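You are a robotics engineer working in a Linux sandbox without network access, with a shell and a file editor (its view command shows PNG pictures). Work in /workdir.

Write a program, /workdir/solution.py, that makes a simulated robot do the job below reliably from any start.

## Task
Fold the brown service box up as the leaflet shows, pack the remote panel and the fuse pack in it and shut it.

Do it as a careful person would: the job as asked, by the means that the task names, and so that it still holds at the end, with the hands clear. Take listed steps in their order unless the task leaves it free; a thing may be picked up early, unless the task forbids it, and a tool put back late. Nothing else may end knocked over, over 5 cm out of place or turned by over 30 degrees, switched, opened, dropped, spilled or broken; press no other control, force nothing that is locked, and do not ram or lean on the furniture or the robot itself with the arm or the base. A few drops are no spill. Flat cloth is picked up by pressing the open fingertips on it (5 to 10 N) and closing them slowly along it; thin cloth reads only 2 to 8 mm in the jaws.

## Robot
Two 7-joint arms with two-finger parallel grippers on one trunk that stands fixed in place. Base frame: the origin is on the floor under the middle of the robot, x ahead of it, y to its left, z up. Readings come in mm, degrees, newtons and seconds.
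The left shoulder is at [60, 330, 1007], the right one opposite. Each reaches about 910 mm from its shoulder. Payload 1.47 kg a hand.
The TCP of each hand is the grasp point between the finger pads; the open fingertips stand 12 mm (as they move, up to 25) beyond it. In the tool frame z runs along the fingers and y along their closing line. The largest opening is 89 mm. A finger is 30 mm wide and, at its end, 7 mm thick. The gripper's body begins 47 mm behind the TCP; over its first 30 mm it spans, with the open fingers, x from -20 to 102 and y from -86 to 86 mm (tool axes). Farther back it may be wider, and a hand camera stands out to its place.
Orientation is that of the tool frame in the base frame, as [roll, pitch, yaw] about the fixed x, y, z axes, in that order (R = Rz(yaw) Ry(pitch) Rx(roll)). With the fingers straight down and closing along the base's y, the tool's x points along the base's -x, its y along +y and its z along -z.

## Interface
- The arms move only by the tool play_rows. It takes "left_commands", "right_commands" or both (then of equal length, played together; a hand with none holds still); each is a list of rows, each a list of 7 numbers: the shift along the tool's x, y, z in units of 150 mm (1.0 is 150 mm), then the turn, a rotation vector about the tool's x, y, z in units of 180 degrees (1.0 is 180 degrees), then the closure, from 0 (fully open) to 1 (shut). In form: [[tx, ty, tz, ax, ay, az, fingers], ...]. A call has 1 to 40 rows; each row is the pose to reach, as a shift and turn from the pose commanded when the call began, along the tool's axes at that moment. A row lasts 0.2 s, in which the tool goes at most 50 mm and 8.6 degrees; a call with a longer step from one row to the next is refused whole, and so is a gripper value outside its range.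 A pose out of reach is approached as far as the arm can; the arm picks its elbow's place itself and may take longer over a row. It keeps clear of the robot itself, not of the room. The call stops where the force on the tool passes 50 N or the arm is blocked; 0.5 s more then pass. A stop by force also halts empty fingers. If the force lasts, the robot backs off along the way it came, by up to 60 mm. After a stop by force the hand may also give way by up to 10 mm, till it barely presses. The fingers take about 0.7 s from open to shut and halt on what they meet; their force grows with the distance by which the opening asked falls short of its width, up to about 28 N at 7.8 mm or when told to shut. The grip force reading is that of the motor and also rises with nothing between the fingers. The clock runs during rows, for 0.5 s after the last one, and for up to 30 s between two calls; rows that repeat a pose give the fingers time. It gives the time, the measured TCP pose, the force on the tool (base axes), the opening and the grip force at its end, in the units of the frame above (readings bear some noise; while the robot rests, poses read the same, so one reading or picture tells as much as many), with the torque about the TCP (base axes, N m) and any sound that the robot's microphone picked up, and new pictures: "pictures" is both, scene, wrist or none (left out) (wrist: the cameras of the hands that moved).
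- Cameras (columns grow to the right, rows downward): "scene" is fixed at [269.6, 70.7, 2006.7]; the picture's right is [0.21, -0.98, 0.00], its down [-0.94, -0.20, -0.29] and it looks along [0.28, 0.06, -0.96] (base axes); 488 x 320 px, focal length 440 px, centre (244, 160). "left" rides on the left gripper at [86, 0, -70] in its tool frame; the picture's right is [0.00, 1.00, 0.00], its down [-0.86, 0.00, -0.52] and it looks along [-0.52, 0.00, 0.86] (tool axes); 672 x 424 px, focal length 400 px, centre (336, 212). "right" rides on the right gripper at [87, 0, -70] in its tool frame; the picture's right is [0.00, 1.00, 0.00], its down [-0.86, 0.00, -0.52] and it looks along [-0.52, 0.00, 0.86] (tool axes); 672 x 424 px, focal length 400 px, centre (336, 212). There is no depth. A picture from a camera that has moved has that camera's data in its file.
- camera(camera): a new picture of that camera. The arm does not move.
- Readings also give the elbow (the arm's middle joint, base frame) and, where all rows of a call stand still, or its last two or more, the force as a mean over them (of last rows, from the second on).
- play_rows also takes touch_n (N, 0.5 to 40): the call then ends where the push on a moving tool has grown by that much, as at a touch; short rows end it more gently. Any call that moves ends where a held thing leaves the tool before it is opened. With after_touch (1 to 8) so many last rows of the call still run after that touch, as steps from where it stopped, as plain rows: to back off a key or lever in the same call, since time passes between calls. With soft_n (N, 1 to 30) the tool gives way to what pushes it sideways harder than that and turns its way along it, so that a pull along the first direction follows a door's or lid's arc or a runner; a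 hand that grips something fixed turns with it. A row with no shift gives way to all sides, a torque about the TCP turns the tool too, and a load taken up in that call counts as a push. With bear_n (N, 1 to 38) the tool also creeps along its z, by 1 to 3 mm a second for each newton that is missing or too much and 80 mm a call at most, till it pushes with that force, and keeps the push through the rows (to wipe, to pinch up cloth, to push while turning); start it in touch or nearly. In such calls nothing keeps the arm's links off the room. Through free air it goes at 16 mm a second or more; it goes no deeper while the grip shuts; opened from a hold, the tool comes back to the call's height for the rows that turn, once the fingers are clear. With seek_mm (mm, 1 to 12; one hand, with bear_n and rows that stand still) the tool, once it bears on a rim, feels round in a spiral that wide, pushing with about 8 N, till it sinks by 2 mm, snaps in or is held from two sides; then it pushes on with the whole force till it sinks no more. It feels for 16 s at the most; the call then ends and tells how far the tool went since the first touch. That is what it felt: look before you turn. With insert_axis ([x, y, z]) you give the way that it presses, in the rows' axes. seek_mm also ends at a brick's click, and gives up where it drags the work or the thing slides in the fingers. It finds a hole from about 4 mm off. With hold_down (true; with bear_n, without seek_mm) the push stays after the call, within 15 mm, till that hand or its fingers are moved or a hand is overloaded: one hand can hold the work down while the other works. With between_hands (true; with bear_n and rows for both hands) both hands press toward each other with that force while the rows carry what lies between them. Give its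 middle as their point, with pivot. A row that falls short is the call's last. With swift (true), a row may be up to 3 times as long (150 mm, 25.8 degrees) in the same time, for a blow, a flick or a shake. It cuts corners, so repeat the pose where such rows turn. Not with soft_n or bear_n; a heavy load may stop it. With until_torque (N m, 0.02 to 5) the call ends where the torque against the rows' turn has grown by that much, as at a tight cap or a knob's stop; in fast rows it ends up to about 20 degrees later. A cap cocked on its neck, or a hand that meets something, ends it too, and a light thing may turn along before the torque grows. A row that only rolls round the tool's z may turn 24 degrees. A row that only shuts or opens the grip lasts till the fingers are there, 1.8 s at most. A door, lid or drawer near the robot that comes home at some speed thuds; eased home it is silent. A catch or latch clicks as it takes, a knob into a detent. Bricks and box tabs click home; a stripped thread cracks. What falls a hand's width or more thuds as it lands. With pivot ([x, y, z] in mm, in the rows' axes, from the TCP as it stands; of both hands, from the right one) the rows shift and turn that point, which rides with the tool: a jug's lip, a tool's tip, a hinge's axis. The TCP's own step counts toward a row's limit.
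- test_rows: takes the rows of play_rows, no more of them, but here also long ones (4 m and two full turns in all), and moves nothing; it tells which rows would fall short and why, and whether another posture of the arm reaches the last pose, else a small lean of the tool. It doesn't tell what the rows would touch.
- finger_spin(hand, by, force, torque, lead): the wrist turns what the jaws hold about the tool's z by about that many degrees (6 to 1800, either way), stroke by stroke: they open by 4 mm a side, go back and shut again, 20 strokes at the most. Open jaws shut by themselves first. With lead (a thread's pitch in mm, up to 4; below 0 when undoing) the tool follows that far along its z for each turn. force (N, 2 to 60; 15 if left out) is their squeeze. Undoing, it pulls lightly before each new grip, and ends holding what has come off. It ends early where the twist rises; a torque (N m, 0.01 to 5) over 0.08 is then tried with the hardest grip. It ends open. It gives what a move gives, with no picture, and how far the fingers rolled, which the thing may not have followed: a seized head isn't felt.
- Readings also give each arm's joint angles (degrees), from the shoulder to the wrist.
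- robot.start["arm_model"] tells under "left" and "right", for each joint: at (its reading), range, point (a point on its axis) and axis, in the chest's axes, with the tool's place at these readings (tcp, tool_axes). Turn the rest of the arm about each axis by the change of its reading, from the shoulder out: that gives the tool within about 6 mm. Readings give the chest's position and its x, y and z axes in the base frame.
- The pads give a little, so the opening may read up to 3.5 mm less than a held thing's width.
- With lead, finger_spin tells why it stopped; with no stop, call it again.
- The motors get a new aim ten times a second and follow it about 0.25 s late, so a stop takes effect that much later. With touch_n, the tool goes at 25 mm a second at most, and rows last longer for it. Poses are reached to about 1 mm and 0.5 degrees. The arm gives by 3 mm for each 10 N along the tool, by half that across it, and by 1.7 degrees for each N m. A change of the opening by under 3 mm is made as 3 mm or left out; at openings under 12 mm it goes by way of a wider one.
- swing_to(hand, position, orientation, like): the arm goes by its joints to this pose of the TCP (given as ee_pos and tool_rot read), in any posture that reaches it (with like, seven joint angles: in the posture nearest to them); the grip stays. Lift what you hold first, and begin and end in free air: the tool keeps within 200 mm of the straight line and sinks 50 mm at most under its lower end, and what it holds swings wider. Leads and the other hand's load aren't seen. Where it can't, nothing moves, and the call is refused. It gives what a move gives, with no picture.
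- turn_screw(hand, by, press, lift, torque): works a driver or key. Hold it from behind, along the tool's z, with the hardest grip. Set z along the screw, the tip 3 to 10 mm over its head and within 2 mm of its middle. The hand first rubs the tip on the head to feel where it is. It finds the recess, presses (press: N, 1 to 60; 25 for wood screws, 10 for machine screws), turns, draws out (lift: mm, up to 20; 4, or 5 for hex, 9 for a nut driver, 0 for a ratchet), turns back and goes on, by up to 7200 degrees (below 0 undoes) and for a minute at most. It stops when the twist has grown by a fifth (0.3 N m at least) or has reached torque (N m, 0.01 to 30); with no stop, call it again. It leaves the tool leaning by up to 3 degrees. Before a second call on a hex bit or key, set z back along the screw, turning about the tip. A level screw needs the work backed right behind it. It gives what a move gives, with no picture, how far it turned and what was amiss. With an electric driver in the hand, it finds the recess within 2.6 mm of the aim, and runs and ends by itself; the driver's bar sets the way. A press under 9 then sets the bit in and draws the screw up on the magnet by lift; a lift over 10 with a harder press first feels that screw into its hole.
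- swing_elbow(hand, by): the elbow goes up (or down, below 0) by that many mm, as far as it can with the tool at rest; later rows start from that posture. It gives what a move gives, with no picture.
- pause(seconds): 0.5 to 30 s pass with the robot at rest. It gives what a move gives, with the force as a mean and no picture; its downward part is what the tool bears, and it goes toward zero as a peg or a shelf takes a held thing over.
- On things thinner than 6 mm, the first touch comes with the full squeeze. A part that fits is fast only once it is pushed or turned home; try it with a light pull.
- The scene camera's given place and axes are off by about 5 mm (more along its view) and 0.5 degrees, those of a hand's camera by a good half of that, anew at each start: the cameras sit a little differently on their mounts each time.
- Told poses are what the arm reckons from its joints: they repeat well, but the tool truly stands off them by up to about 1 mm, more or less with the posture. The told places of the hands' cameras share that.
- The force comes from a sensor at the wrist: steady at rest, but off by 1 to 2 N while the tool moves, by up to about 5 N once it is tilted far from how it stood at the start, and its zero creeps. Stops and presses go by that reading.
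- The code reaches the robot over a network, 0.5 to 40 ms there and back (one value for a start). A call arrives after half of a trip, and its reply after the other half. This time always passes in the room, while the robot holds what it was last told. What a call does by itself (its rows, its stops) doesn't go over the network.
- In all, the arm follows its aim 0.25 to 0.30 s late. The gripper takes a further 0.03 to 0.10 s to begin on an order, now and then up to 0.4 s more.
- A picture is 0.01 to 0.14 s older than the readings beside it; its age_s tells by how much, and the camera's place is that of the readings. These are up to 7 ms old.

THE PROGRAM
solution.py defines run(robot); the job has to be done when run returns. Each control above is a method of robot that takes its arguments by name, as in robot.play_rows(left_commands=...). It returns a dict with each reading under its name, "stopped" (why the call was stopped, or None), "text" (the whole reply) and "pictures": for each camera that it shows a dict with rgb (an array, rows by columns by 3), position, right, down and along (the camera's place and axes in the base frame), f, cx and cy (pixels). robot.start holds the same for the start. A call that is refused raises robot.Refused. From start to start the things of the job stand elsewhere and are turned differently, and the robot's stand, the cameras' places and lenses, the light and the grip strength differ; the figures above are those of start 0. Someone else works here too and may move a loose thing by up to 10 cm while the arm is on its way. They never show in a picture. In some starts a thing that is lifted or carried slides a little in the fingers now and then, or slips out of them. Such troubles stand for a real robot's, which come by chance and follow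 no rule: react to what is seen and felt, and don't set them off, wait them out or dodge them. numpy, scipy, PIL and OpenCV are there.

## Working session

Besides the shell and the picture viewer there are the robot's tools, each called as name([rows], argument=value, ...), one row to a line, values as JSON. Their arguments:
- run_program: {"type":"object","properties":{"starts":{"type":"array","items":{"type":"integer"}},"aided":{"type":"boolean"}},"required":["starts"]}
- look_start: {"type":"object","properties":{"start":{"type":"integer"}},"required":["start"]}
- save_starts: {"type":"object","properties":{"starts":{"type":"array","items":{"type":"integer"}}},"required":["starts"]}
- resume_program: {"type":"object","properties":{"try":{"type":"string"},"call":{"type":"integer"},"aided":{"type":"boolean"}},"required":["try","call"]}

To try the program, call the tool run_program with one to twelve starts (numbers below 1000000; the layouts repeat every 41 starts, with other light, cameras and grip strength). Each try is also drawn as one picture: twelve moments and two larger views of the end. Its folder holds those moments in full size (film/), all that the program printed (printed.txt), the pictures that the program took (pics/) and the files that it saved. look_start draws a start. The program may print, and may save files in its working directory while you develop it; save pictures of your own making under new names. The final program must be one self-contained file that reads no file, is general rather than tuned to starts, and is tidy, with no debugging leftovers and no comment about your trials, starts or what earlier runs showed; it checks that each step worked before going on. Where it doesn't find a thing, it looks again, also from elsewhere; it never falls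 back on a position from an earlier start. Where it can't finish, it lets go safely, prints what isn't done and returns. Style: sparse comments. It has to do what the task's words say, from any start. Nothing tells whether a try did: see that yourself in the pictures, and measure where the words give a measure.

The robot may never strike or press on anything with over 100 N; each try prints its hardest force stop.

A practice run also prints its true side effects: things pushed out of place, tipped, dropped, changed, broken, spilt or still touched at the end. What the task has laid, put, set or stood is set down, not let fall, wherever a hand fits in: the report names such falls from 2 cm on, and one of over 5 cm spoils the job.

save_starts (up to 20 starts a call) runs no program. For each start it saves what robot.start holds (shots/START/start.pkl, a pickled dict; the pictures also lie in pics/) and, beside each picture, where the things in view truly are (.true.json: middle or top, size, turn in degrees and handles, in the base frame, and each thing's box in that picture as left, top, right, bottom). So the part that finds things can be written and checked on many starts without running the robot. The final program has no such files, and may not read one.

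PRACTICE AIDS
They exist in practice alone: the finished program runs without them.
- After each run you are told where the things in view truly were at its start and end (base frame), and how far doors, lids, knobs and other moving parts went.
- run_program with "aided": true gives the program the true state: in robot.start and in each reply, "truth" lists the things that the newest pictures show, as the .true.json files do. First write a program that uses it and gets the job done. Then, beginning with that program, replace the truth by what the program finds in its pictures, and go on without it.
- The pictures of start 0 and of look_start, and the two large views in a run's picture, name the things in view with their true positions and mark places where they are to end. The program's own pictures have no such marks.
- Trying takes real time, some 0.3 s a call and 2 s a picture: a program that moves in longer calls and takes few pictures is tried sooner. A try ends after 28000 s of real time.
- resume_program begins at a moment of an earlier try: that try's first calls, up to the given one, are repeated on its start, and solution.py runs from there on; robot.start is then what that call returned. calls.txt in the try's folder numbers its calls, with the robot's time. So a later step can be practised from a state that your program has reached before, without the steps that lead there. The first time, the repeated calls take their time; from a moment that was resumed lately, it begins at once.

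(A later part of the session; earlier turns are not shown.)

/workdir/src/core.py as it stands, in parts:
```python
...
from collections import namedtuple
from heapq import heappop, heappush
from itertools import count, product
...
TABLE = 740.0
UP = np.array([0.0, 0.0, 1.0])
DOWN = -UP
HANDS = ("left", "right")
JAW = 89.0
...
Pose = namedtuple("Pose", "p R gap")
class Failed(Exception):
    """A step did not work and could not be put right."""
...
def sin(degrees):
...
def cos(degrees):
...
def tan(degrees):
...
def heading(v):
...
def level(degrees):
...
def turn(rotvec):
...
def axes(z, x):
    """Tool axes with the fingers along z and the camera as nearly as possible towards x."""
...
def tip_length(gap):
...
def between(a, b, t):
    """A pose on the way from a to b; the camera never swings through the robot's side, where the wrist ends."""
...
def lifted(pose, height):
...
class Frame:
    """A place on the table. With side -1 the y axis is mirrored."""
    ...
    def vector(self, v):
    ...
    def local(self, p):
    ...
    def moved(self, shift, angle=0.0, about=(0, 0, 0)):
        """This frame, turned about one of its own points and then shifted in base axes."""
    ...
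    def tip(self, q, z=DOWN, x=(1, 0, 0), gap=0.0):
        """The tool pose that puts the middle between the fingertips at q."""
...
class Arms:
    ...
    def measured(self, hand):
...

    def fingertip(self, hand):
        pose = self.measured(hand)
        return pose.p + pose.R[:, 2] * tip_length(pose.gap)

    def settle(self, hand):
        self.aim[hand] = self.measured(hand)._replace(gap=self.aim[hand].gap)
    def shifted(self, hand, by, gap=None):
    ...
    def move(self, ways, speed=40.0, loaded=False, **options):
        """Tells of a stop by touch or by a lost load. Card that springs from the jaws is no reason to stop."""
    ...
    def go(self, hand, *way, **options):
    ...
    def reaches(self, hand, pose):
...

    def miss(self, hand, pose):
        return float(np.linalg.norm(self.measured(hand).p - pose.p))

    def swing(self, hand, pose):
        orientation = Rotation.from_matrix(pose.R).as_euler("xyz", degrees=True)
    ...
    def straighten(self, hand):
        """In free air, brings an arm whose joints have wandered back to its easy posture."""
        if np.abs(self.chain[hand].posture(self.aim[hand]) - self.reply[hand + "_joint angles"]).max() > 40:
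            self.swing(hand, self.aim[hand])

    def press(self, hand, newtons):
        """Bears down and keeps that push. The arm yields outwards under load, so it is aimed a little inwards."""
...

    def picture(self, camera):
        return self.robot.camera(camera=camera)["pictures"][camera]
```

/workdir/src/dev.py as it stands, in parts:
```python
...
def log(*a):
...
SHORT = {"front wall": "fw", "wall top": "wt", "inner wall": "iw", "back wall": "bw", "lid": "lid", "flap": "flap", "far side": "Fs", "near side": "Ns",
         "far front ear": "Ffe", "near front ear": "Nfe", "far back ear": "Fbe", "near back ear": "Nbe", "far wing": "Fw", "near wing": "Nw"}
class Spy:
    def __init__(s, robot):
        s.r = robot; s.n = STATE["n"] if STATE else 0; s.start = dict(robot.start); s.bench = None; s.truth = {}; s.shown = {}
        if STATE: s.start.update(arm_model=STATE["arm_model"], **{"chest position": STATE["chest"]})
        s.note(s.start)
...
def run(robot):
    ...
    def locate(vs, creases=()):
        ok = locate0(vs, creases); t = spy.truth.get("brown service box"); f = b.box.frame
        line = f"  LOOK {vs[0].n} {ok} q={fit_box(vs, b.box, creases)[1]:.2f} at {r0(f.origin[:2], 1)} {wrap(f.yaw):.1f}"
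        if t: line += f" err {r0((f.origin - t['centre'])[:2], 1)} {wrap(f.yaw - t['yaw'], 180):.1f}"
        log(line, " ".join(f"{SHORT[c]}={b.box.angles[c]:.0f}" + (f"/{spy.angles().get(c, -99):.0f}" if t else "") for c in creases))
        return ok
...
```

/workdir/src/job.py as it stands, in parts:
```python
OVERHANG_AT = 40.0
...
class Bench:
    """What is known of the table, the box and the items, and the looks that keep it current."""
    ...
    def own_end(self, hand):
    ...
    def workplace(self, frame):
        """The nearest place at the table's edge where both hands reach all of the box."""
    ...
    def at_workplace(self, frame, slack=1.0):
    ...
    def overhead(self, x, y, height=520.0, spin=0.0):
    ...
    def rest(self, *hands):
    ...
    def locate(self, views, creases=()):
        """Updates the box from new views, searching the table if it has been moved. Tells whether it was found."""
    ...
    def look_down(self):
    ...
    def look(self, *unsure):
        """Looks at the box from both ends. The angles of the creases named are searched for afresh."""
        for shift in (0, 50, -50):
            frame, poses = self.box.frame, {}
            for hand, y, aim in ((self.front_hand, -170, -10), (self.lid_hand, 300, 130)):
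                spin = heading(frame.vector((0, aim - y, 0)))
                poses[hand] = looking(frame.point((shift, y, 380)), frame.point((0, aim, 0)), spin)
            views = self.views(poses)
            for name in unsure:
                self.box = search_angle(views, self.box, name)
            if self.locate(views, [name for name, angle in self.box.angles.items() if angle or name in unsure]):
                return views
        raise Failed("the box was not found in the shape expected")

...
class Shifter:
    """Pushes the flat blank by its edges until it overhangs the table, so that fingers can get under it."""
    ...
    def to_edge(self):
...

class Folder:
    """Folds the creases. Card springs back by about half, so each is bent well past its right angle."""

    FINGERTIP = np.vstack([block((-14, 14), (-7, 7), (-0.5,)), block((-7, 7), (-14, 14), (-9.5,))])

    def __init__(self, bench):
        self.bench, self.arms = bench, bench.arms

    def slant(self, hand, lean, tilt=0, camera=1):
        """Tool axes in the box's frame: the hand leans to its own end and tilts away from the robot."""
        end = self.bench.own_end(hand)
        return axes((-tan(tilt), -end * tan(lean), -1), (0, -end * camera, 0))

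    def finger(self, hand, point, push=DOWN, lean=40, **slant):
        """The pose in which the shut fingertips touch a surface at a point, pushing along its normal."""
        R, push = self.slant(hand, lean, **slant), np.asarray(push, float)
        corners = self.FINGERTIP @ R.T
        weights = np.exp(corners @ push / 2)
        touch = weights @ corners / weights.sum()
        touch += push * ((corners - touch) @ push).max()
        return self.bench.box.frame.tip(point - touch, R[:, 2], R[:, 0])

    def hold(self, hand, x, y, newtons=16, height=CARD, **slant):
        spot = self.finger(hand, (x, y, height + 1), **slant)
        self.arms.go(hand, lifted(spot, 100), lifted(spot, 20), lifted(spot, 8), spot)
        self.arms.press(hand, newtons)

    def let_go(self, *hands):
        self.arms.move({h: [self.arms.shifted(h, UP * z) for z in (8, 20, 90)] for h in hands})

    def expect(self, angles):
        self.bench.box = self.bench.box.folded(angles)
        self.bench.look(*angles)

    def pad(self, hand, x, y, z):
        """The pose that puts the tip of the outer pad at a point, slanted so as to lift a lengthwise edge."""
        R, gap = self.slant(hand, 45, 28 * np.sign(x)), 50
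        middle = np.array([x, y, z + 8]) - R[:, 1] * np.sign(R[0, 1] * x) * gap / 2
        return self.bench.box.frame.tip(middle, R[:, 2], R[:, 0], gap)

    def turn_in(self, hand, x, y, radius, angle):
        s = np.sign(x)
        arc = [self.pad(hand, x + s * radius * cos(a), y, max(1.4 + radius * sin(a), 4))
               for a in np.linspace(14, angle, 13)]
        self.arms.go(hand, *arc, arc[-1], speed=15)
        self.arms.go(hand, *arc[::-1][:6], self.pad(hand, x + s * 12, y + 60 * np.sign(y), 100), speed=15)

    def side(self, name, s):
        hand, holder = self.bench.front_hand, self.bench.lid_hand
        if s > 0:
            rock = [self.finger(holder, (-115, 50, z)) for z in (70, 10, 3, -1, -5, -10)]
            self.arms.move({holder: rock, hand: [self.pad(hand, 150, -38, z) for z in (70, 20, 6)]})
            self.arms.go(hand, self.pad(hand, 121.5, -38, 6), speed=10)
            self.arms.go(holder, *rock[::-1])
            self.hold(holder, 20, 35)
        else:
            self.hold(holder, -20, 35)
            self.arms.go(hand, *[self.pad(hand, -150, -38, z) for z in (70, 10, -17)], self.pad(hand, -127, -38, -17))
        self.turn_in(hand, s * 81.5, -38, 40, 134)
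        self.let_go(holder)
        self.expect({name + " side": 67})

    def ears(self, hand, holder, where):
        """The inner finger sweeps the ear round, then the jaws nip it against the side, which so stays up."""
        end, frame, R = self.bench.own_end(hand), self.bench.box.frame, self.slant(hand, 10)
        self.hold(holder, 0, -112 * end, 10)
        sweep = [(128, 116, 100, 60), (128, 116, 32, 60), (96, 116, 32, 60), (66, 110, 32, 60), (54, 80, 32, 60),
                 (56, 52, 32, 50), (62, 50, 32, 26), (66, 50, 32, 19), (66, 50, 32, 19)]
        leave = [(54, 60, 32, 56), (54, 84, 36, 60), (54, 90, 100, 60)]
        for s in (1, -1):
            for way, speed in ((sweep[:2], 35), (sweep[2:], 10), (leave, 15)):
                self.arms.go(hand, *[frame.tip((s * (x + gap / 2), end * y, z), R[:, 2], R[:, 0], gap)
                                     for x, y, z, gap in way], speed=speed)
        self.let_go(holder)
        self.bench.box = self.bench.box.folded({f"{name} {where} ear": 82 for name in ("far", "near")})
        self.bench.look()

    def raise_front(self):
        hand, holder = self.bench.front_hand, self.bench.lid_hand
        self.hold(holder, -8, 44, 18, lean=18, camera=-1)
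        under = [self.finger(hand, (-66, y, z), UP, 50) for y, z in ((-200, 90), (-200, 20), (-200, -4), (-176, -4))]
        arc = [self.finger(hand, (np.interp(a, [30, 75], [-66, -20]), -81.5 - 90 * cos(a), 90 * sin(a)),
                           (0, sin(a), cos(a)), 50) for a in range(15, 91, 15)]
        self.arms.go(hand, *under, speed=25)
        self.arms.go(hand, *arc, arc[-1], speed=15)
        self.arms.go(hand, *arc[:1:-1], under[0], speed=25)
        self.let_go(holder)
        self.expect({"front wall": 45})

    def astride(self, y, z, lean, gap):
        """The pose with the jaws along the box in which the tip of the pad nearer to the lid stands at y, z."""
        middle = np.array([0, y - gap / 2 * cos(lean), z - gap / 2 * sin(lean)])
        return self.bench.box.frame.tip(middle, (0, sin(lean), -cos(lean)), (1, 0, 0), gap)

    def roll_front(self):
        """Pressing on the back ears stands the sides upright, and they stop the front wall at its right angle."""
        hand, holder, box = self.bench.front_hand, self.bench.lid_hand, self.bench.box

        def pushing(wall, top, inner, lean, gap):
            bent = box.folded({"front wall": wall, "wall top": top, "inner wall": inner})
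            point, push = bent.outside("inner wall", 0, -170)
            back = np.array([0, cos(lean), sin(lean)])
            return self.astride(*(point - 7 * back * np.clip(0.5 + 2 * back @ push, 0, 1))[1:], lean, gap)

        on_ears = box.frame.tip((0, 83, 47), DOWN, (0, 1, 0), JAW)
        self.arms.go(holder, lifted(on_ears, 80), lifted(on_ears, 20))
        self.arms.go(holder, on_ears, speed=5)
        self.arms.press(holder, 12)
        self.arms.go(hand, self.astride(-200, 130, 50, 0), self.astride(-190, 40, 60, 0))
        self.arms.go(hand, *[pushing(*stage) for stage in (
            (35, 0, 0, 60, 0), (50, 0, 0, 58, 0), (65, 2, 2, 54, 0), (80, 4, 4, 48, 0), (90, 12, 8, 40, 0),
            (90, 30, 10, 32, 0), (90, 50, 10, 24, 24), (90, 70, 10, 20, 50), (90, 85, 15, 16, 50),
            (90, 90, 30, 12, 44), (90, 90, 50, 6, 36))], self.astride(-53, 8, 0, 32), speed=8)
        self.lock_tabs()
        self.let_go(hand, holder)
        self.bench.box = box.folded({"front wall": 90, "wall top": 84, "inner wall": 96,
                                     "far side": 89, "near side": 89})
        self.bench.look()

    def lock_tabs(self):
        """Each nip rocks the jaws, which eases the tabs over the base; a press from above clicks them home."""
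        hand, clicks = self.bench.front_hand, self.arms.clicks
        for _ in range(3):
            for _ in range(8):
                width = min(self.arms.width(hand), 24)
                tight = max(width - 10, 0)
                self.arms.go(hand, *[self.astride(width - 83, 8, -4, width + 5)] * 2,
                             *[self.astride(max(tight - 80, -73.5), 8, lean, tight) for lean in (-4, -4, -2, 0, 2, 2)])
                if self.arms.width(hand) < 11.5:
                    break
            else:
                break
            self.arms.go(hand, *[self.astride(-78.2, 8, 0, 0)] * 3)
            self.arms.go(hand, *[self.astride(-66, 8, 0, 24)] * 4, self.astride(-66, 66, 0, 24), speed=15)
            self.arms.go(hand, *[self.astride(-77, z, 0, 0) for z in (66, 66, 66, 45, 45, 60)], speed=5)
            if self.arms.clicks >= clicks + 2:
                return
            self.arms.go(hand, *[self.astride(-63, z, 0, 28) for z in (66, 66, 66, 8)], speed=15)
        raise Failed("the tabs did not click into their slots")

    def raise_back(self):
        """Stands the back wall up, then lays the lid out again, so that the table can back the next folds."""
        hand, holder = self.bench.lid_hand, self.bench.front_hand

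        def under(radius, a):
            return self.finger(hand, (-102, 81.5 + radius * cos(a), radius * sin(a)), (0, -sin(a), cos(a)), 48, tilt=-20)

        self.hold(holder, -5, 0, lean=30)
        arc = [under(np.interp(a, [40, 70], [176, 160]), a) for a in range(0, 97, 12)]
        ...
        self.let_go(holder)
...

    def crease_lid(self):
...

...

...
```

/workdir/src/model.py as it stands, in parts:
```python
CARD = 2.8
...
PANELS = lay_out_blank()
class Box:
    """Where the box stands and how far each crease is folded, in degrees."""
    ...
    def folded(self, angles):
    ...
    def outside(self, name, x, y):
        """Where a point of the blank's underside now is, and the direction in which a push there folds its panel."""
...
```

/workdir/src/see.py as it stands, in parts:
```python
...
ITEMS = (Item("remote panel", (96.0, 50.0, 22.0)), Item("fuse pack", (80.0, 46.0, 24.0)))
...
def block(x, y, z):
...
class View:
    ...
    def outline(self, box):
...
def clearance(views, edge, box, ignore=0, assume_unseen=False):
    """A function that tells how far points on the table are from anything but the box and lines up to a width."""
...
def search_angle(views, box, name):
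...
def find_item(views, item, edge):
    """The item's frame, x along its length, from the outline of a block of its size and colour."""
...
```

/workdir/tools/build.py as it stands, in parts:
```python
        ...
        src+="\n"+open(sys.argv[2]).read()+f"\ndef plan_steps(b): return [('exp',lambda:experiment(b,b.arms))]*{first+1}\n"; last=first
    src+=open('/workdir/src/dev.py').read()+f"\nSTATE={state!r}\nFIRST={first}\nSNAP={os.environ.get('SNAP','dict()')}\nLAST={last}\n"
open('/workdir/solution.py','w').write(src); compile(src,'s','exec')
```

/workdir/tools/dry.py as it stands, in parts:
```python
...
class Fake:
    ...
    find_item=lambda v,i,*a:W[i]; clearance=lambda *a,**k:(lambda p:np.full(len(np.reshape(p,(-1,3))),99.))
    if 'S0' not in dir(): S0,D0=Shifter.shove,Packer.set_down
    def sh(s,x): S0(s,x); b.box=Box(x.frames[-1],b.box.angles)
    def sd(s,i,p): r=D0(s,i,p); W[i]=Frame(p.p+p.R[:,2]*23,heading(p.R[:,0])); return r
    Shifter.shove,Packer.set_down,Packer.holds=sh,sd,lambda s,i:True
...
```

```bash
cd /workdir && python3 - <<'E'
s=open('/workdir/src/job.py').read()
a=s.index("class Folder:")
s=s[:a]+'''class Folder:
    """Folds the creases. Card springs back by about half, so each is bent well past its right angle."""

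    FINGERTIP = np.vstack([block((-14, 14), (-7, 7), (-0.5,)), block((-7, 7), (-14, 14), (-9.5,))])

    def __init__(self, bench):
        self.bench, self.arms = bench, bench.arms

    def slant(self, hand, lean, tilt=0, camera=1):
        """Tool axes in the box's frame: the hand leans to its own end and tilts away from the robot."""
        end = self.bench.own_end(hand)
        return axes((-tan(tilt), -end * tan(lean), -1), (0, -end * camera, 0))

    def finger(self, hand, point, push=DOWN, lean=40, **slant):
        """The pose in which the shut fingertips touch a surface at a point, pushing along its normal."""
        R, push = self.slant(hand, lean, **slant), np.asarray(push, float)
        corners = self.FINGERTIP @ R.T
        weights = np.exp(corners @ push / 2)
        touch = weights @ corners / weights.sum()
        touch += push * ((corners - touch) @ push).max()
        return self.bench.box.frame.tip(point - touch, R[:, 2], R[:, 0])

    def pad(self, hand, x, y, z):
        """The pose with the tip of the outer pad at a point, slanted so as to lift a lengthwise edge."""
        R, gap = self.slant(hand, 45, 28 * np.sign(x)), 50
        middle = np.array([x, y, z + 8]) - R[:, 1] * np.sign(R[0, 1] * x) * gap / 2
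        return self.bench.box.frame.tip(middle, R[:, 2], R[:, 0], gap)

    def astride(self, y, z, lean, gap=0):
        """The pose with the jaws along the box in which the tip of the pad nearer to the lid stands at y, z."""
        middle = np.array([0, y - gap / 2 * cos(lean), z - gap / 2 * sin(lean)])
        return self.bench.box.frame.tip(middle, (0, sin(lean), -cos(lean)), (1, 0, 0), gap)

    def hold_at(self, hand, pose, newtons):
        self.arms.go(hand, lifted(pose, 100), lifted(pose, 20), lifted(pose, 8), pose)
        self.arms.press(hand, newtons)

    def hold(self, hand, x, y, newtons=16, **slant):
        self.hold_at(hand, self.finger(hand, (x, y, CARD + 1), **slant), newtons)

    def let_go(self, *hands):
        self.arms.move({h: [self.arms.shifted(h, UP * z) for z in (8, 20, 90)] for h in hands})

    def drag(self, goal):
        """Slides the box by a side that stands."""
        hand, box = self.bench.front_hand, self.bench.box
        s, angle = (-1, box.angles["near side"]) if box.angles["near side"] > 40 else (1, box.angles["far side"])
        R = self.slant(hand, 15, s * (90 - angle))
        point = np.array([s * (81.5 + 22 * cos(angle)), 0, 22 * sin(angle)])

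        def jaws(frame, gap, back=0):
            return frame.tip(point - R[:, 2] * back, R[:, 2], R[:, 0], gap)

        self.arms.go(hand, jaws(box.frame, 36, 120), jaws(box.frame, 36, 40))
        self.arms.go(hand, jaws(box.frame, 36), *[jaws(box.frame, 0)] * 3, *[jaws(goal, 0)] * 3, speed=15)
        self.arms.go(hand, *[jaws(goal, 30)] * 3, jaws(goal, 30, 120), speed=20)
        self.bench.box = Box(goal, box.angles)
        self.bench.look()

    def square_up(self):
        bench = self.bench
        for _ in range(4):
            if bench.at_workplace(bench.box.frame, 1.3):
                return
            if bench.box.angles["far side"] > 40:
                self.drag(bench.workplace(bench.box.frame))
            else:
                bench.rest("right")
                Shifter(bench).to_edge()
        raise Failed("the box does not stay at the table's edge")

    def slide_in(self):
        bench = self.bench
        for _ in range(4):
            if 70 < bench.edge.local(bench.box.frame.origin)[0] < 100:
                return
            place = bench.workplace(bench.box.frame)
            self.drag(place.moved(place.vector((86 - OVERHANG_AT, 0, 0))))
        raise Failed("the box could not be slid onto the table")

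    def fold(self, action, wanted, prepare=None):
        """Repeats an action until the cameras show each crease between its two angles."""
        for _ in range(4):
            (prepare or self.square_up)()
            try:
                action()
                trouble = None
            except Failed as failure:
                trouble = str(failure)
                self.arms.withdraw()
            self.bench.box = self.bench.box.folded({name: np.mean(span) for name, span in wanted.items()})
            self.bench.look(*wanted)
            angles = self.bench.box.angles
            wrong = [f"the {name} stands at {angles[name]:.0f} degrees"
                     for name, (low, high) in wanted.items() if not low <= angles[name] <= high]
            if not wrong and not trouble:
                return
        raise Failed(trouble or ", ".join(wrong))

    def turn_in(self, hand, name, y, angle):
        """Bends a side or a wing inwards. The pad gets under a near edge from below the table's top."""
        x, edge = PANELS[name].hinge[0], np.abs(PANELS[name].outline[:, 0]).max()
        s, width, start = np.sign(x), edge - abs(x), self.bench.box.angles[name]
        away = y + 60 * self.bench.own_end(hand)
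        if start > 22:
            entry = [(width + 8, away, 100), (width * cos(start) + 14, y, 60), (width * cos(start) + 14, y, 8)]
        else:
            entry = [(width + 20, away, 100), (width + 20, y, 10), (width + 20, y, -17), (width - 4, y, -17)]
        if start > 22 or s < 0:
            self.arms.go(hand, *[self.pad(hand, x + s * out, along, up) for out, along, up in entry], speed=30)
        arc = [self.pad(hand, x + s * (width - 9) * cos(a), y, 1.4 + (width - 9) * sin(a))
               for a in np.linspace(max(14, start - 20), angle, 13)]
        self.arms.go(hand, *arc, arc[-1], speed=15)
        self.arms.go(hand, *arc[::-1][:6], self.pad(hand, x + s * 12, away, 100), speed=15)

    def far_side(self):
        """Pressing the overhang down rocks the far edge up."""
        hand, holder = self.bench.front_hand, self.bench.lid_hand
        if self.bench.box.angles["far side"] <= 22:
            rock = [self.finger(holder, (-112, 50, z)) for z in (70, 10, 3, -1, -5, -10)]
            self.arms.move({holder: rock, hand: [self.pad(hand, 148, -38, z) for z in (70, 20, 6)]})
            self.arms.go(hand, self.pad(hand, 122, -38, 6), speed=10)
            self.arms.go(holder, *rock[::-1])
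        self.hold(holder, 20, 35, 18)
        self.turn_in(hand, "far side", -38, 134)
        self.let_go(holder)

    def near_side(self):
        self.hold(self.bench.lid_hand, -12, 35, 18)
        self.turn_in(self.bench.front_hand, "near side", -38, 134)
        self.let_go(self.bench.lid_hand)

    def ears(self, end):
        """The inner finger sweeps the ear round, then the jaws nip it against the side, which so stays up."""
        hand, holder = (self.bench.lid_hand, self.bench.front_hand)[::end]
        frame, R = self.bench.box.frame, self.slant(hand, 10)
        self.hold(holder, 0, -112 * end, 10)
        sweep = [(128, 116, 100, 60), (128, 116, 32, 60), (96, 116, 32, 60), (66, 110, 32, 60), (54, 80, 32, 60),
                 (56, 52, 32, 50), (62, 50, 32, 26), (66, 50, 32, 19), (66, 50, 32, 19)]
        leave = [(54, 60, 32, 56), (54, 84, 36, 60), (54, 90, 100, 60)]
        for s in (1, -1):
            for way, speed in ((sweep[:2], 35), (sweep[2:], 10), (leave, 15)):
                self.arms.go(hand, *[frame.tip((s * (x + gap / 2), end * y, z), R[:, 2], R[:, 0], gap)
                                     for x, y, z, gap in way], speed=speed)
        self.let_go(holder)

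    def raise_front(self):
        hand, holder = self.bench.front_hand, self.bench.lid_hand
        self.hold(holder, -8, 44, 18, lean=18, camera=-1)
        under = [self.finger(hand, (-66, y, z), UP, 50) for y, z in ((-200, 90), (-200, 20), (-200, -4), (-176, -4))]
        arc = [self.finger(hand, (np.interp(a, [30, 75], [-66, -20]), -81.5 - 90 * cos(a), 90 * sin(a)),
                           (0, sin(a), cos(a)), 50) for a in range(15, 91, 15)]
        self.arms.go(hand, *under, speed=25)
        self.arms.go(hand, *arc, arc[-1], speed=15)
        self.arms.go(hand, *arc[:1:-1], under[0], speed=25)
        self.let_go(holder)

    def stand_sides(self):
        """One finger on each back ear, the far one first, pulls the sides upright and holds the box."""
        hand = self.bench.lid_hand
        way = [self.bench.box.frame.tip((x, 83, z), (-tan(tilt), 0, -1), (0, 1, 0), JAW) for x, z, tilt in (
            (10, 130, 11), (10, 76, 11), (8, 64, 11), (-6, 57, 11), (-8, 53, 6), (-4, 49, 0), (0, 47, 0))]
        self.arms.go(hand, *way[:2])
        self.arms.go(hand, *way[2:], speed=5)
        self.arms.press(hand, 12)

    def roll_front(self):
        hand, box = self.bench.front_hand, self.bench.box

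        def pushing(wall, top, inner, lean, gap):
            bent = box.folded({"front wall": wall, "wall top": top, "inner wall": inner})
            point, push = bent.outside("inner wall", 0, -170)
            back = np.array([0, cos(lean), sin(lean)])
            return self.astride(*(point - 7 * back * np.clip(0.5 + 2 * back @ push, 0, 1))[1:], lean, gap)

        if box.angles["wall top"]:
            stages = [(40, 45, 35, 45, 0), (60, 62, 46, 30, 0), (75, 72, 48, 20, 0), (86, 80, 50, 12, 44)]
        else:
            stages = [(min(box.angles["front wall"] - 6, 40), 0, 0, 60, 0), (50, 0, 0, 58, 0), (65, 2, 2, 54, 0),
                      (80, 4, 4, 48, 0), (90, 12, 8, 40, 0), (90, 30, 10, 32, 0), (90, 50, 10, 24, 24),
                      (90, 70, 10, 20, 50), (90, 85, 15, 16, 50), (90, 90, 30, 12, 44)]
        way = [pushing(*stage) for stage in (*stages, (90, 90, 50, 6, 36))]
        behind = way[0]._replace(p=way[0].p + box.frame.vector((0, -30, -4)))
        self.stand_sides()
        self.arms.go(hand, lifted(behind, 90), behind)
        self.arms.go(hand, *way, self.astride(-53, 8, 0, 32), speed=8)
        self.bench.box = box.folded({"wall top": 53, "inner wall": 42})
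        self.lock_tabs()
        self.bench.box = box.folded({"wall top": 84, "inner wall": 96})
        self.let_go(*HANDS)

    def lock_tabs(self):
        """Each nip rocks the jaws, which eases the tabs over the base; a press from above clicks them home."""
        hand = self.bench.front_hand
        for _ in range(3):
            for _ in range(8):
                width = np.clip(self.arms.width(hand), 14, 24)
                nip = [self.astride(max(width - 90, -73.5), 8, lean, width - 10) for lean in (-4, -4, -2, 0, 2, 2)]
                self.arms.go(hand, *[self.astride(width - 83, 8, -4, width + 5)] * 2, *nip)
                if self.arms.width(hand) < 11.5:
                    break
            else:
                self.arms.go(hand, *[self.astride(-53, z, 0, 36) for z in (8, 8, 8, 120)], speed=15)
                break
            self.arms.go(hand, *[self.astride(-78.2, 8, 0)] * 3)
            self.arms.go(hand, *[self.astride(-66, z, 0, 24) for z in (8, 8, 8, 8, 66)], speed=15)
            self.arms.go(hand, *[self.astride(-77, z, 0) for z in (66, 66, 66, 45, 45, 60)], speed=5)
            if self.arms.clicks >= 2:
                return
            self.arms.go(hand, *[self.astride(-63, z, 0, 28) for z in (66, 66, 66, 8)], speed=15)
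        raise Failed("the tabs did not click into their slots")

    def raise_back(self):
        """Stands the back wall up, then lays the lid out again, so that the table can back the next folds."""
        hand, holder = self.bench.lid_hand, self.bench.front_hand

        def under(radius, a):
            point = (-102, 81.5 + radius * cos(a), radius * sin(a))
            return self.finger(hand, point, (0, -sin(a), cos(a)), 48, tilt=-20)

        self.hold(holder, -5, 0, lean=30)
        arc = [under(np.interp(a, [40, 70], [176, 160]), a) for a in range(0, 97, 12)]
        self.arms.go(hand, lifted(under(205, -1), 90), under(205, -1), under(176, -1), speed=25)
        self.arms.go(hand, *arc, arc[-1], *arc[:2:-1], under(176, 26), under(270, 26), under(280, 55), speed=30)
        lowest = 14 if 0 < self.bench.box.angles["back wall"] < 8 else 5
        down = [self.finger(hand, (0, 81.5 + 115 * cos(a), CARD + 115 * sin(a)), lean=8)
                for a in np.linspace(64, lowest, 6)]
        self.arms.go(hand, lifted(down[0], 120), *down, *down[::-1][:4], lifted(down[2], 90), speed=25)
        self.let_go(holder)

    def on_lid(self, angle):
        return self.finger(self.bench.front_hand, (5, 81.5 + 95 * cos(angle), CARD + 1 + 95 * sin(angle)), lean=25)

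    def lay_lid(self, hover, entry, follow):
        """Keeps the lid just off the table while the other hand gets under its edge, then presses it flat."""
        hand, holder = self.bench.lid_hand, self.bench.front_hand
        self.arms.go(holder, lifted(self.on_lid(40), 100), *[self.on_lid(a) for a in (40, 25, 16, hover)])
        if entry:
            self.arms.go(hand, *entry[:-1])
            self.arms.go(hand, entry[-1], speed=10)
        self.arms.move({holder: [self.on_lid(-1)], **({hand: [follow]} if entry else {})}, speed=4)
        self.arms.press(holder, 22)

    def free_lid(self):
        way = [self.on_lid(a) for a in (3, 12, 24, 40)]
        self.arms.go(self.bench.front_hand, *way, lifted(way[-1], 90), speed=25)

    def wings(self):
        hand = self.bench.lid_hand
        entry = [self.pad(hand, x, 245, z) for x, z in ((138, 90), (138, 30), (138, 6), (113, 6))]
        self.lay_lid(7, entry if self.bench.box.angles["far wing"] <= 22 else None, self.pad(hand, 108, 245, 6))
        self.turn_in(hand, "far wing", 245, 167)
        self.turn_in(hand, "near wing", 245, 165)
        self.free_lid()

    def flap(self):
        hand = self.bench.lid_hand
        *entry, follow = [self.finger(hand, (0, y, z), UP, 55) for y, z in ((345, 110), (345, 26), (312, 26), (301, 26))]
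        arc = [self.finger(hand, (0, 283.4 + 32 * cos(a), 1.4 + 32 * sin(a)), (0, -sin(a), cos(a)), 55)
               for a in range(55, 161, 15)]
        self.lay_lid(10, entry, follow)
        self.arms.go(hand, *arc, arc[-1], speed=10)
        self.arms.go(hand, *arc[:1:-1], lifted(arc[1], 80), speed=15)
        self.free_lid()

    def shut(self):
        """The lid hand swings the lid over; the other holds the box, then nudges the flap past the front wall."""
        hand, helper, box = self.bench.lid_hand, self.bench.front_hand, self.bench.box
        wall, lid = box.angles["back wall"], box.angles["lid"]

        def behind(wall, lid, y=230):
            point, push = box.folded({"back wall": wall, "lid": lid}).outside("lid", 0, y)
            return self.finger(hand, np.maximum(point, (0, -99, 27)), push, 48)

        self.hold_at(helper, self.astride(-73, 59, 45), 10)
        start = behind(wall - 8, lid, 320)
        self.arms.go(hand, lifted(start, 90), start, behind(wall - 8, lid, 272), speed=25)
        self.arms.go(hand, *[behind(wall + t * (90 - wall), lid + 10 * t * t, 272 - 40 * t * t)
                             for t in np.linspace(0, 1, 7)],
                     *[behind(90, a) for a in np.linspace(lid + 10, 52, 4)], speed=15)
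        self.arms.go(helper, self.arms.shifted(helper, UP * 10), self.astride(-100, 64, 55), speed=10)
        self.arms.go(hand, behind(90, 62), behind(90, 71), speed=8)
        self.arms.go(helper, self.astride(-57, 64, 55), speed=8)
        blocked = self.arms.go(hand, behind(90, 75), behind(90, 78.5), touch_n=7)
        self.arms.go(helper, self.astride(-100, 64, 55), speed=8)
        if not blocked:
            blocked = self.arms.go(hand, *[behind(90, a) for a in (81, 84, 87)], touch_n=9)
        if not blocked:
            self.arms.go(hand, *[behind(90, a) for a in (90, 92, 94, 94)], speed=5)
        self.arms.go(hand, *[behind(90, a) for a in (75, 60, 45, 30)], speed=20)
        self.let_go(*HANDS)


class Packer:
    """Carries the items with the right hand, low over the table."""

    SLOTS = dict(zip(ITEMS, (33, -35)))
    LEAN = 15

    def __init__(self, bench):
        self.bench, self.arms = bench, bench.arms

    def scan(self, *items):
        """Looks over the table to the right of the box until it has seen the items."""
        bench, views = self.bench, []
        for depth, along in ((200, -230), (200, -480), (300, -60), (80, -60), (330, -350), (150, 80)):
            x, y, _ = bench.edge.point((depth, along, 0))
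            views += bench.views({"right": bench.overhead(np.clip(x, 440, 740), y)})
            places = {item: find_item(views, item, bench.edge) for item in items}
            if all(places.values()) and len(views) > 1:
                bench.items.update(places)
                return views
        raise Failed("not found on the table: " + ", ".join(item.name for item in items if not places[item]))

    def grasp(self, item):
        """The least slanted grip across the item that the arm reaches."""
        frame = self.bench.items[item]
        outward = self.arms.outward("right", frame.origin)
        for skew, lean in product((0, 15, -15, 30, -30), (self.LEAN, 28, 40)):
            ahead = level(frame.yaw + skew)
            ahead *= np.sign(ahead @ outward)
            gap = JAW if skew else item.size[1] + 22
            pose = Frame(frame.origin, 0).tip(UP * (5.5 + 12 * sin(lean)), DOWN + ahead * tan(lean), ahead, gap)
            if self.arms.reaches("right", pose):
                return pose
        raise Failed(f"the {item.name} is out of reach")

    def holds(self, item):
        return abs(self.arms.width("right") - item.size[1] - 2) < 6.5

    def pick(self, item):
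        for _ in range(6):
            before, grip = self.bench.items[item], self.grasp(item)
            hover = Pose(grip.p - level(heading(grip.R[:, 0])) * 50 + UP * 120, grip.R, JAW)
            now = find_item(self.bench.views({"right": hover}), item, self.bench.edge)
            if not now:
                self.scan(item)
                continue
            self.bench.items[item] = now
            if np.linalg.norm(now.origin - before.origin) > 25:
                continue
            grip = self.grasp(item)
            self.arms.go("right", lifted(grip, 70), lifted(grip, 26))
            if not self.arms.go("right", grip, touch_n=5):
                shut = grip._replace(gap=item.size[1] - 8)
                self.arms.go("right", *[shut] * 4, lifted(shut, 12), speed=10, loaded=True)
                if self.holds(item):
                    return shut
            self.arms.go("right", *[self.arms.shifted("right", 0, grip.gap)] * 3, lifted(grip, 90))
        raise Failed(f"the {item.name} could not be picked up")

    def carry(self, item, grip, point, spin):
        """Sets the held item down on a point with the camera at a heading, rising only to pass over the box."""
        R = turn(UP * np.radians(spin - heading(grip.R[:, 0])))
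        down = Pose(point + R @ (grip.p - self.bench.items[item].origin), R @ grip.R, grip.gap)
        card = self.bench.box.rim()

        def clear(pose):
            near = np.linalg.norm((card - pose.p)[:, :2], axis=1) < 90
            return lifted(pose, (card[near, 2] - TABLE + 14).max(initial=32))

        way = [clear(between(grip, down, t)) for t in np.linspace(0, 1, 16)]
        self.arms.go("right", *way, lifted(down, 30), speed=25, loaded=True)
        if self.holds(item):
            self.arms.go("right", lifted(down, 4), lifted(down, 1), lifted(down, -4), touch_n=4)
        ajar = self.arms.shifted("right", UP, max(self.arms.width("right"), item.size[1]) + 9)
        self.arms.go("right", *[ajar] * 4, lifted(ajar, 10), lifted(ajar, 30), lifted(ajar, 130))

    def limit(self):
        """How far to the right the hands go while they fold."""
        ends = self.bench.workplace(self.bench.box.frame).point([(0, -187, 0), (0, 324, 0)])
        return min(self.bench.edge.local(ends)[:, 1]) - 130

    def put_aside(self, item, views):
        bench, limit = self.bench, self.limit()
        room = clearance(views, bench.edge, bench.box, ignore=16)
        spots = [bench.edge.point((depth, along, 0)) for depth in range(90, 260, 20)
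                 for along in np.arange(limit - 20, limit - 300, -20)]
        spots = [p for p in spots if room(p)[0] > 85 and np.linalg.norm(p - self.arms.chain["right"].shoulder) < 720]
        if not spots:
            raise Failed(f"there is no room to put the {item.name} aside")
        spot = min(spots, key=lambda p: np.linalg.norm(p - bench.items[item].origin))
        self.carry(item, self.pick(item), spot, heading(self.arms.outward("right", spot)))

    def make_room(self):
        bench = self.bench
        bench.rest("left")
        for _ in range(8):
            views = self.scan(*ITEMS)
            along = {item: bench.edge.local(frame.origin)[1] for item, frame in bench.items.items()}
            item = min((item for item in ITEMS if along[item] > self.limit()), key=along.get, default=None)
            if not item:
                return bench.rest("right")
            self.put_aside(item, views)
        raise Failed("the items could not be put aside")

    def is_packed(self, item, place):
        """Whether the item lies in its half of the box, clear of where the wings and the flap go."""
        length, width, _ = item.size
        corners = place.point(block((-length / 2, length / 2), (-width / 2, width / 2), (0,)))
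        x, y, _ = self.bench.box.frame.local(corners).T
        return np.abs(x).max() < 70 and np.abs(y).max() < 64 and (x * np.sign(self.SLOTS[item])).min() > 0

    def pack(self):
        bench = self.bench
        for _ in range(10):
            views = bench.look()
            places = {item: find_item(views, item, bench.edge) for item in ITEMS}
            item = next((i for i in ITEMS if not (places[i] and self.is_packed(i, places[i]))), None)
            if not item:
                return
            Folder(bench).slide_in()
            bench.rest("left")
            views = self.scan(item)
            if -self.grasp(item).R[2, 2] < cos(self.LEAN + 5):
                self.put_aside(item, views)
                continue
            grip = self.pick(item)
            if np.linalg.norm(grip.p - bench.box.frame.origin) > 250:
                bench.look_down()
                bench.rest("left")
            frame = bench.box.frame
            self.carry(item, grip, frame.point((self.SLOTS[item], 0, CARD)), frame.yaw + 90)
        raise Failed("the items do not both lie in the box")


def plan_steps(bench):
    folder, packer = Folder(bench), Packer(bench)

    def fold(action, wanted, prepare=None):
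        return partial(folder.fold, action, wanted, prepare)

    def pair(name, span):
        return {"far " + name: span, "near " + name: span}

    upright = (80, 100)
    return [
        ("find the box", bench.survey),
        ("make room", packer.make_room),
        ("measure the left camera", partial(bench.calibrate, "left")),
        ("bring the box to the table's edge", Shifter(bench).to_edge),
        ("measure the right camera", partial(bench.calibrate, "right")),
        ("raise the far side", fold(folder.far_side, {"far side": (52, 82)})),
        ("raise the near side", fold(folder.near_side, {"near side": (52, 82)})),
        ("fold the front ears in", fold(partial(folder.ears, -1), pair("front ear", (58, 110)))),
        ("fold the back ears in", fold(partial(folder.ears, 1), pair("back ear", (62, 110)))),
        ("raise the front wall", fold(folder.raise_front, {"front wall": (28, 62)})),
        ("roll the front wall over the ears", fold(folder.roll_front, {"front wall": upright, **pair("side", upright)})),
        ("raise the back wall", fold(folder.raise_back, {"back wall": (7, 28)})),
        ("fold the wings in", fold(folder.wings, pair("wing", (74, 100)))),
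        ("fold the flap in", fold(folder.flap, {"flap": (66, 104)})),
        ("slide the box onto the table", folder.slide_in),
        ("pack the remote panel and the fuse pack", packer.pack),
        ("shut the lid", fold(folder.shut, {"lid": (80, 110), "back wall": upright}, folder.slide_in)),
        ("take the hands away", partial(bench.rest, *HANDS)),
    ]


def run(robot):
    bench = Bench(robot)
    steps = plan_steps(bench)
    for done, (_, step) in enumerate(steps):
        try:
            step()
        except (Failed, robot.Refused) as failure:
            bench.arms.give_up()
            print(f"Stopped: {failure}. Not done: " + "; ".join(name for name, _ in steps[done:]) + ".")
            return
    print("The box is folded, packed and shut.")
'''
s=s.replace("""            for name in unsure:
                self.box = search_angle(views, self.box, name)
            if self.locate(views, [name for name, angle in self.box.angles.items() if angle or name in unsure]):
                return views""","""            creases = [name for name, angle in self.box.angles.items()
                       if (angle or name in unsure) and name not in ("wall top", "inner wall")]
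            if unsure:
                self.locate(views)
            for name in unsure * 2:
                self.box = search_angle(views, self.box, name)
            if self.locate(views, creases):
                return views""")
open('/workdir/src/job.py','w').write(s)

s=open('/workdir/src/core.py').read()
s=s.replace("from heapq","from contextlib import suppress\nfrom functools import partial\nfrom heapq")
s=s.replace("""max() > 40:
            self.swing(hand, self.aim[hand])""","""max() > 40:
            with suppress(self.robot.Refused):
                self.swing(hand, self.aim[hand])""")
s=s.replace("""    def miss(self, hand, pose):
        return float(np.linalg.norm(self.measured(hand).p - pose.p))

""","").replace("""    def fingertip(self, hand):
        pose = self.measured(hand)
        return pose.p + pose.R[:, 2] * tip_length(pose.gap)

""","")
s=s.replace("""    def picture(self""",'''    def withdraw(self):
        """Draws each hand that is near the table back along its fingers, then up."""
        for hand in HANDS:
            if self.aim[hand].p[2] < TABLE + 200:
                back = self.aim[hand].R[:, 2] * -50
                self.go(hand, self.shifted(hand, back), self.shifted(hand, back + UP * 110), speed=15)

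    def give_up(self):
        """Sets down what is held and takes the hands clear."""
        for hand in HANDS:
            with suppress(Failed, self.robot.Refused):
                if self.width(hand) > max(self.aim[hand].gap + 2, 35):
                    self.go(hand, self.shifted(hand, DOWN * (self.aim[hand].p[2] - TABLE - 25)), touch_n=4)
                self.go(hand, *[self.shifted(hand, UP, min(self.width(hand) + 12, JAW))] * 4)
        with suppress(Failed, self.robot.Refused):
            self.withdraw()

    def picture(self''')
open('/workdir/src/core.py','w').write(s)
open('/workdir/src/model.py','a').write('''
    def rim(self):
        """Points along the edges of all panels, in the base frame."""
        placings, points = self.placings(), []
        for name, panel in PANELS.items():
            R, shift = placings[name]
            corners = np.pad(panel.outline, ((0, 0), (0, 1))) @ R.T + shift
            points += list(np.linspace(corners, np.roll(corners, 1, axis=0), 8))
        return self.frame.point(np.vstack(points))
''')
s=open('/workdir/tools/dry.py').read()
s=s.replace("Packer.set_down","Packer.carry").replace("def sd(s,i,p): r=D0(s,i,p); W[i]=Frame(p.p+p.R[:,2]*23,heading(p.R[:,0])); return r","def sd(s,i,g,p,a): D0(s,i,g,p,a); W[i]=Frame(p,a)")
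open('/workdir/tools/dry.py','w').write(s)
s=open('/workdir/src/dev.py').read()
s=s.replace("s.r = robot; s.n","s.r = robot; s.Refused = robot.Refused; s.n")
s=s.replace("""        log(line, " ".join(f"{SHORT[c]}={b.box.angles[c]:.0f}" + (f"/{spy.angles().get(c, -99):.0f}" if t else "") for c in creases))""","""        if creases or sys._getframe(1).f_code.co_name != "look": log(line, f"edge {b.edge.origin[0]:.0f}/{b.edge.yaw:.1f}" * (not creases), " ".join(f"{SHORT[c]}={b.box.angles[c]:.0f}" + (f"/{spy.angles().get(c, -99):.0f}" if t else "") for c in creases))""")
open('/workdir/src/dev.py','w').write(s)
E
python3 tools/dry.py; python3 tools/build.py dev 99
```

```text
490 187 calls 395 s  step:reach/hands/table 0:500/375/412 1:575/413/-4 2:499/700/265 3:624/278/-2 4:489/399/270 5:623/47/3 6:457/53/4 7:563/54/4 8:623/54/4 9:505/110/4 10:585/25/8 11:528/27/4 12:613/17/3 13:491/28/3 14:485/219/19 15:561/316/-1 16:512/30/11 17:481/444/254
325 185 calls 379 s  step:reach/hands/table 0:500/375/359 1:425/413/-4 2:439/580/268 3:484/390/-2 4:527/300/267 5:462/47/3 6:323/53/4 7:407/54/4 8:477/54/4 9:379/110/4 10:457/25/8 11:408/27/4 12:452/17/3 13:370/28/3 14:343/228/19 15:473/271/-1 16:377/30/11 17:391/444/254
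```

```bash
cd /workdir && ls && wc -l src/*.py
```

```text
pics
runs
shots
solution.py
src
start0
tools
  300 src/core.py
   91 src/dev.py
  705 src/job.py
   74 src/model.py
  281 src/see.py
 1451 total
## Context 2
Wrist->TCP 246 along tool + 76 lateral; upper arm 297, forearm 351. Natural hand pose: camera on top, leaning 35-50deg to own side (slim -x side down).
Wings/flap: raise back wall first (step 6), then press lid flat again on table and crease wings/flap there. Ears only need ~155-165 (set 75-88). Flap needs F finger as shoehorn.
Leaflet corner can be 10-30mm from the blank (starts 2,3,9,17,40).
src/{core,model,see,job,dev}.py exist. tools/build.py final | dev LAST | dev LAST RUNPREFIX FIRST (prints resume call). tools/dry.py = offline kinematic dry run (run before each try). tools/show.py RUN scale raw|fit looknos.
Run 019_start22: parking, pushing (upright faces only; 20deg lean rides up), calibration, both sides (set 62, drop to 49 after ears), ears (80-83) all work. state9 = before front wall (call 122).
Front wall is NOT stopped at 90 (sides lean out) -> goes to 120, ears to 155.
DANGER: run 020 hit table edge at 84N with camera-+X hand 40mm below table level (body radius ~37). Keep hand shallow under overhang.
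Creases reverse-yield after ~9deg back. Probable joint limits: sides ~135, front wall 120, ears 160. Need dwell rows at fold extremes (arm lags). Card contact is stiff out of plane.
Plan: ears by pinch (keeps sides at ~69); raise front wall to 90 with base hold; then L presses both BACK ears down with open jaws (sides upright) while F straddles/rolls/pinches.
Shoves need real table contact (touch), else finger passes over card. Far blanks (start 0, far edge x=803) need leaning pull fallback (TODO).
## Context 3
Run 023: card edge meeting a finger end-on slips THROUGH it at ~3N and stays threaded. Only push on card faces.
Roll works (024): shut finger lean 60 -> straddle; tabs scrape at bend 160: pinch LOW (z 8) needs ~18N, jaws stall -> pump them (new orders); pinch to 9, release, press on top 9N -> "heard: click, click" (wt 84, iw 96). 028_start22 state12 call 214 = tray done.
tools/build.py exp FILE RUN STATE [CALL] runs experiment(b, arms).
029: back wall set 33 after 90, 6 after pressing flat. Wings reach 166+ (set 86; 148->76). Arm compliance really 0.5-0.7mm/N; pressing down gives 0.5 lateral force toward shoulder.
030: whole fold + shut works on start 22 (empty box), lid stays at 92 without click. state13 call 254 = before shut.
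```

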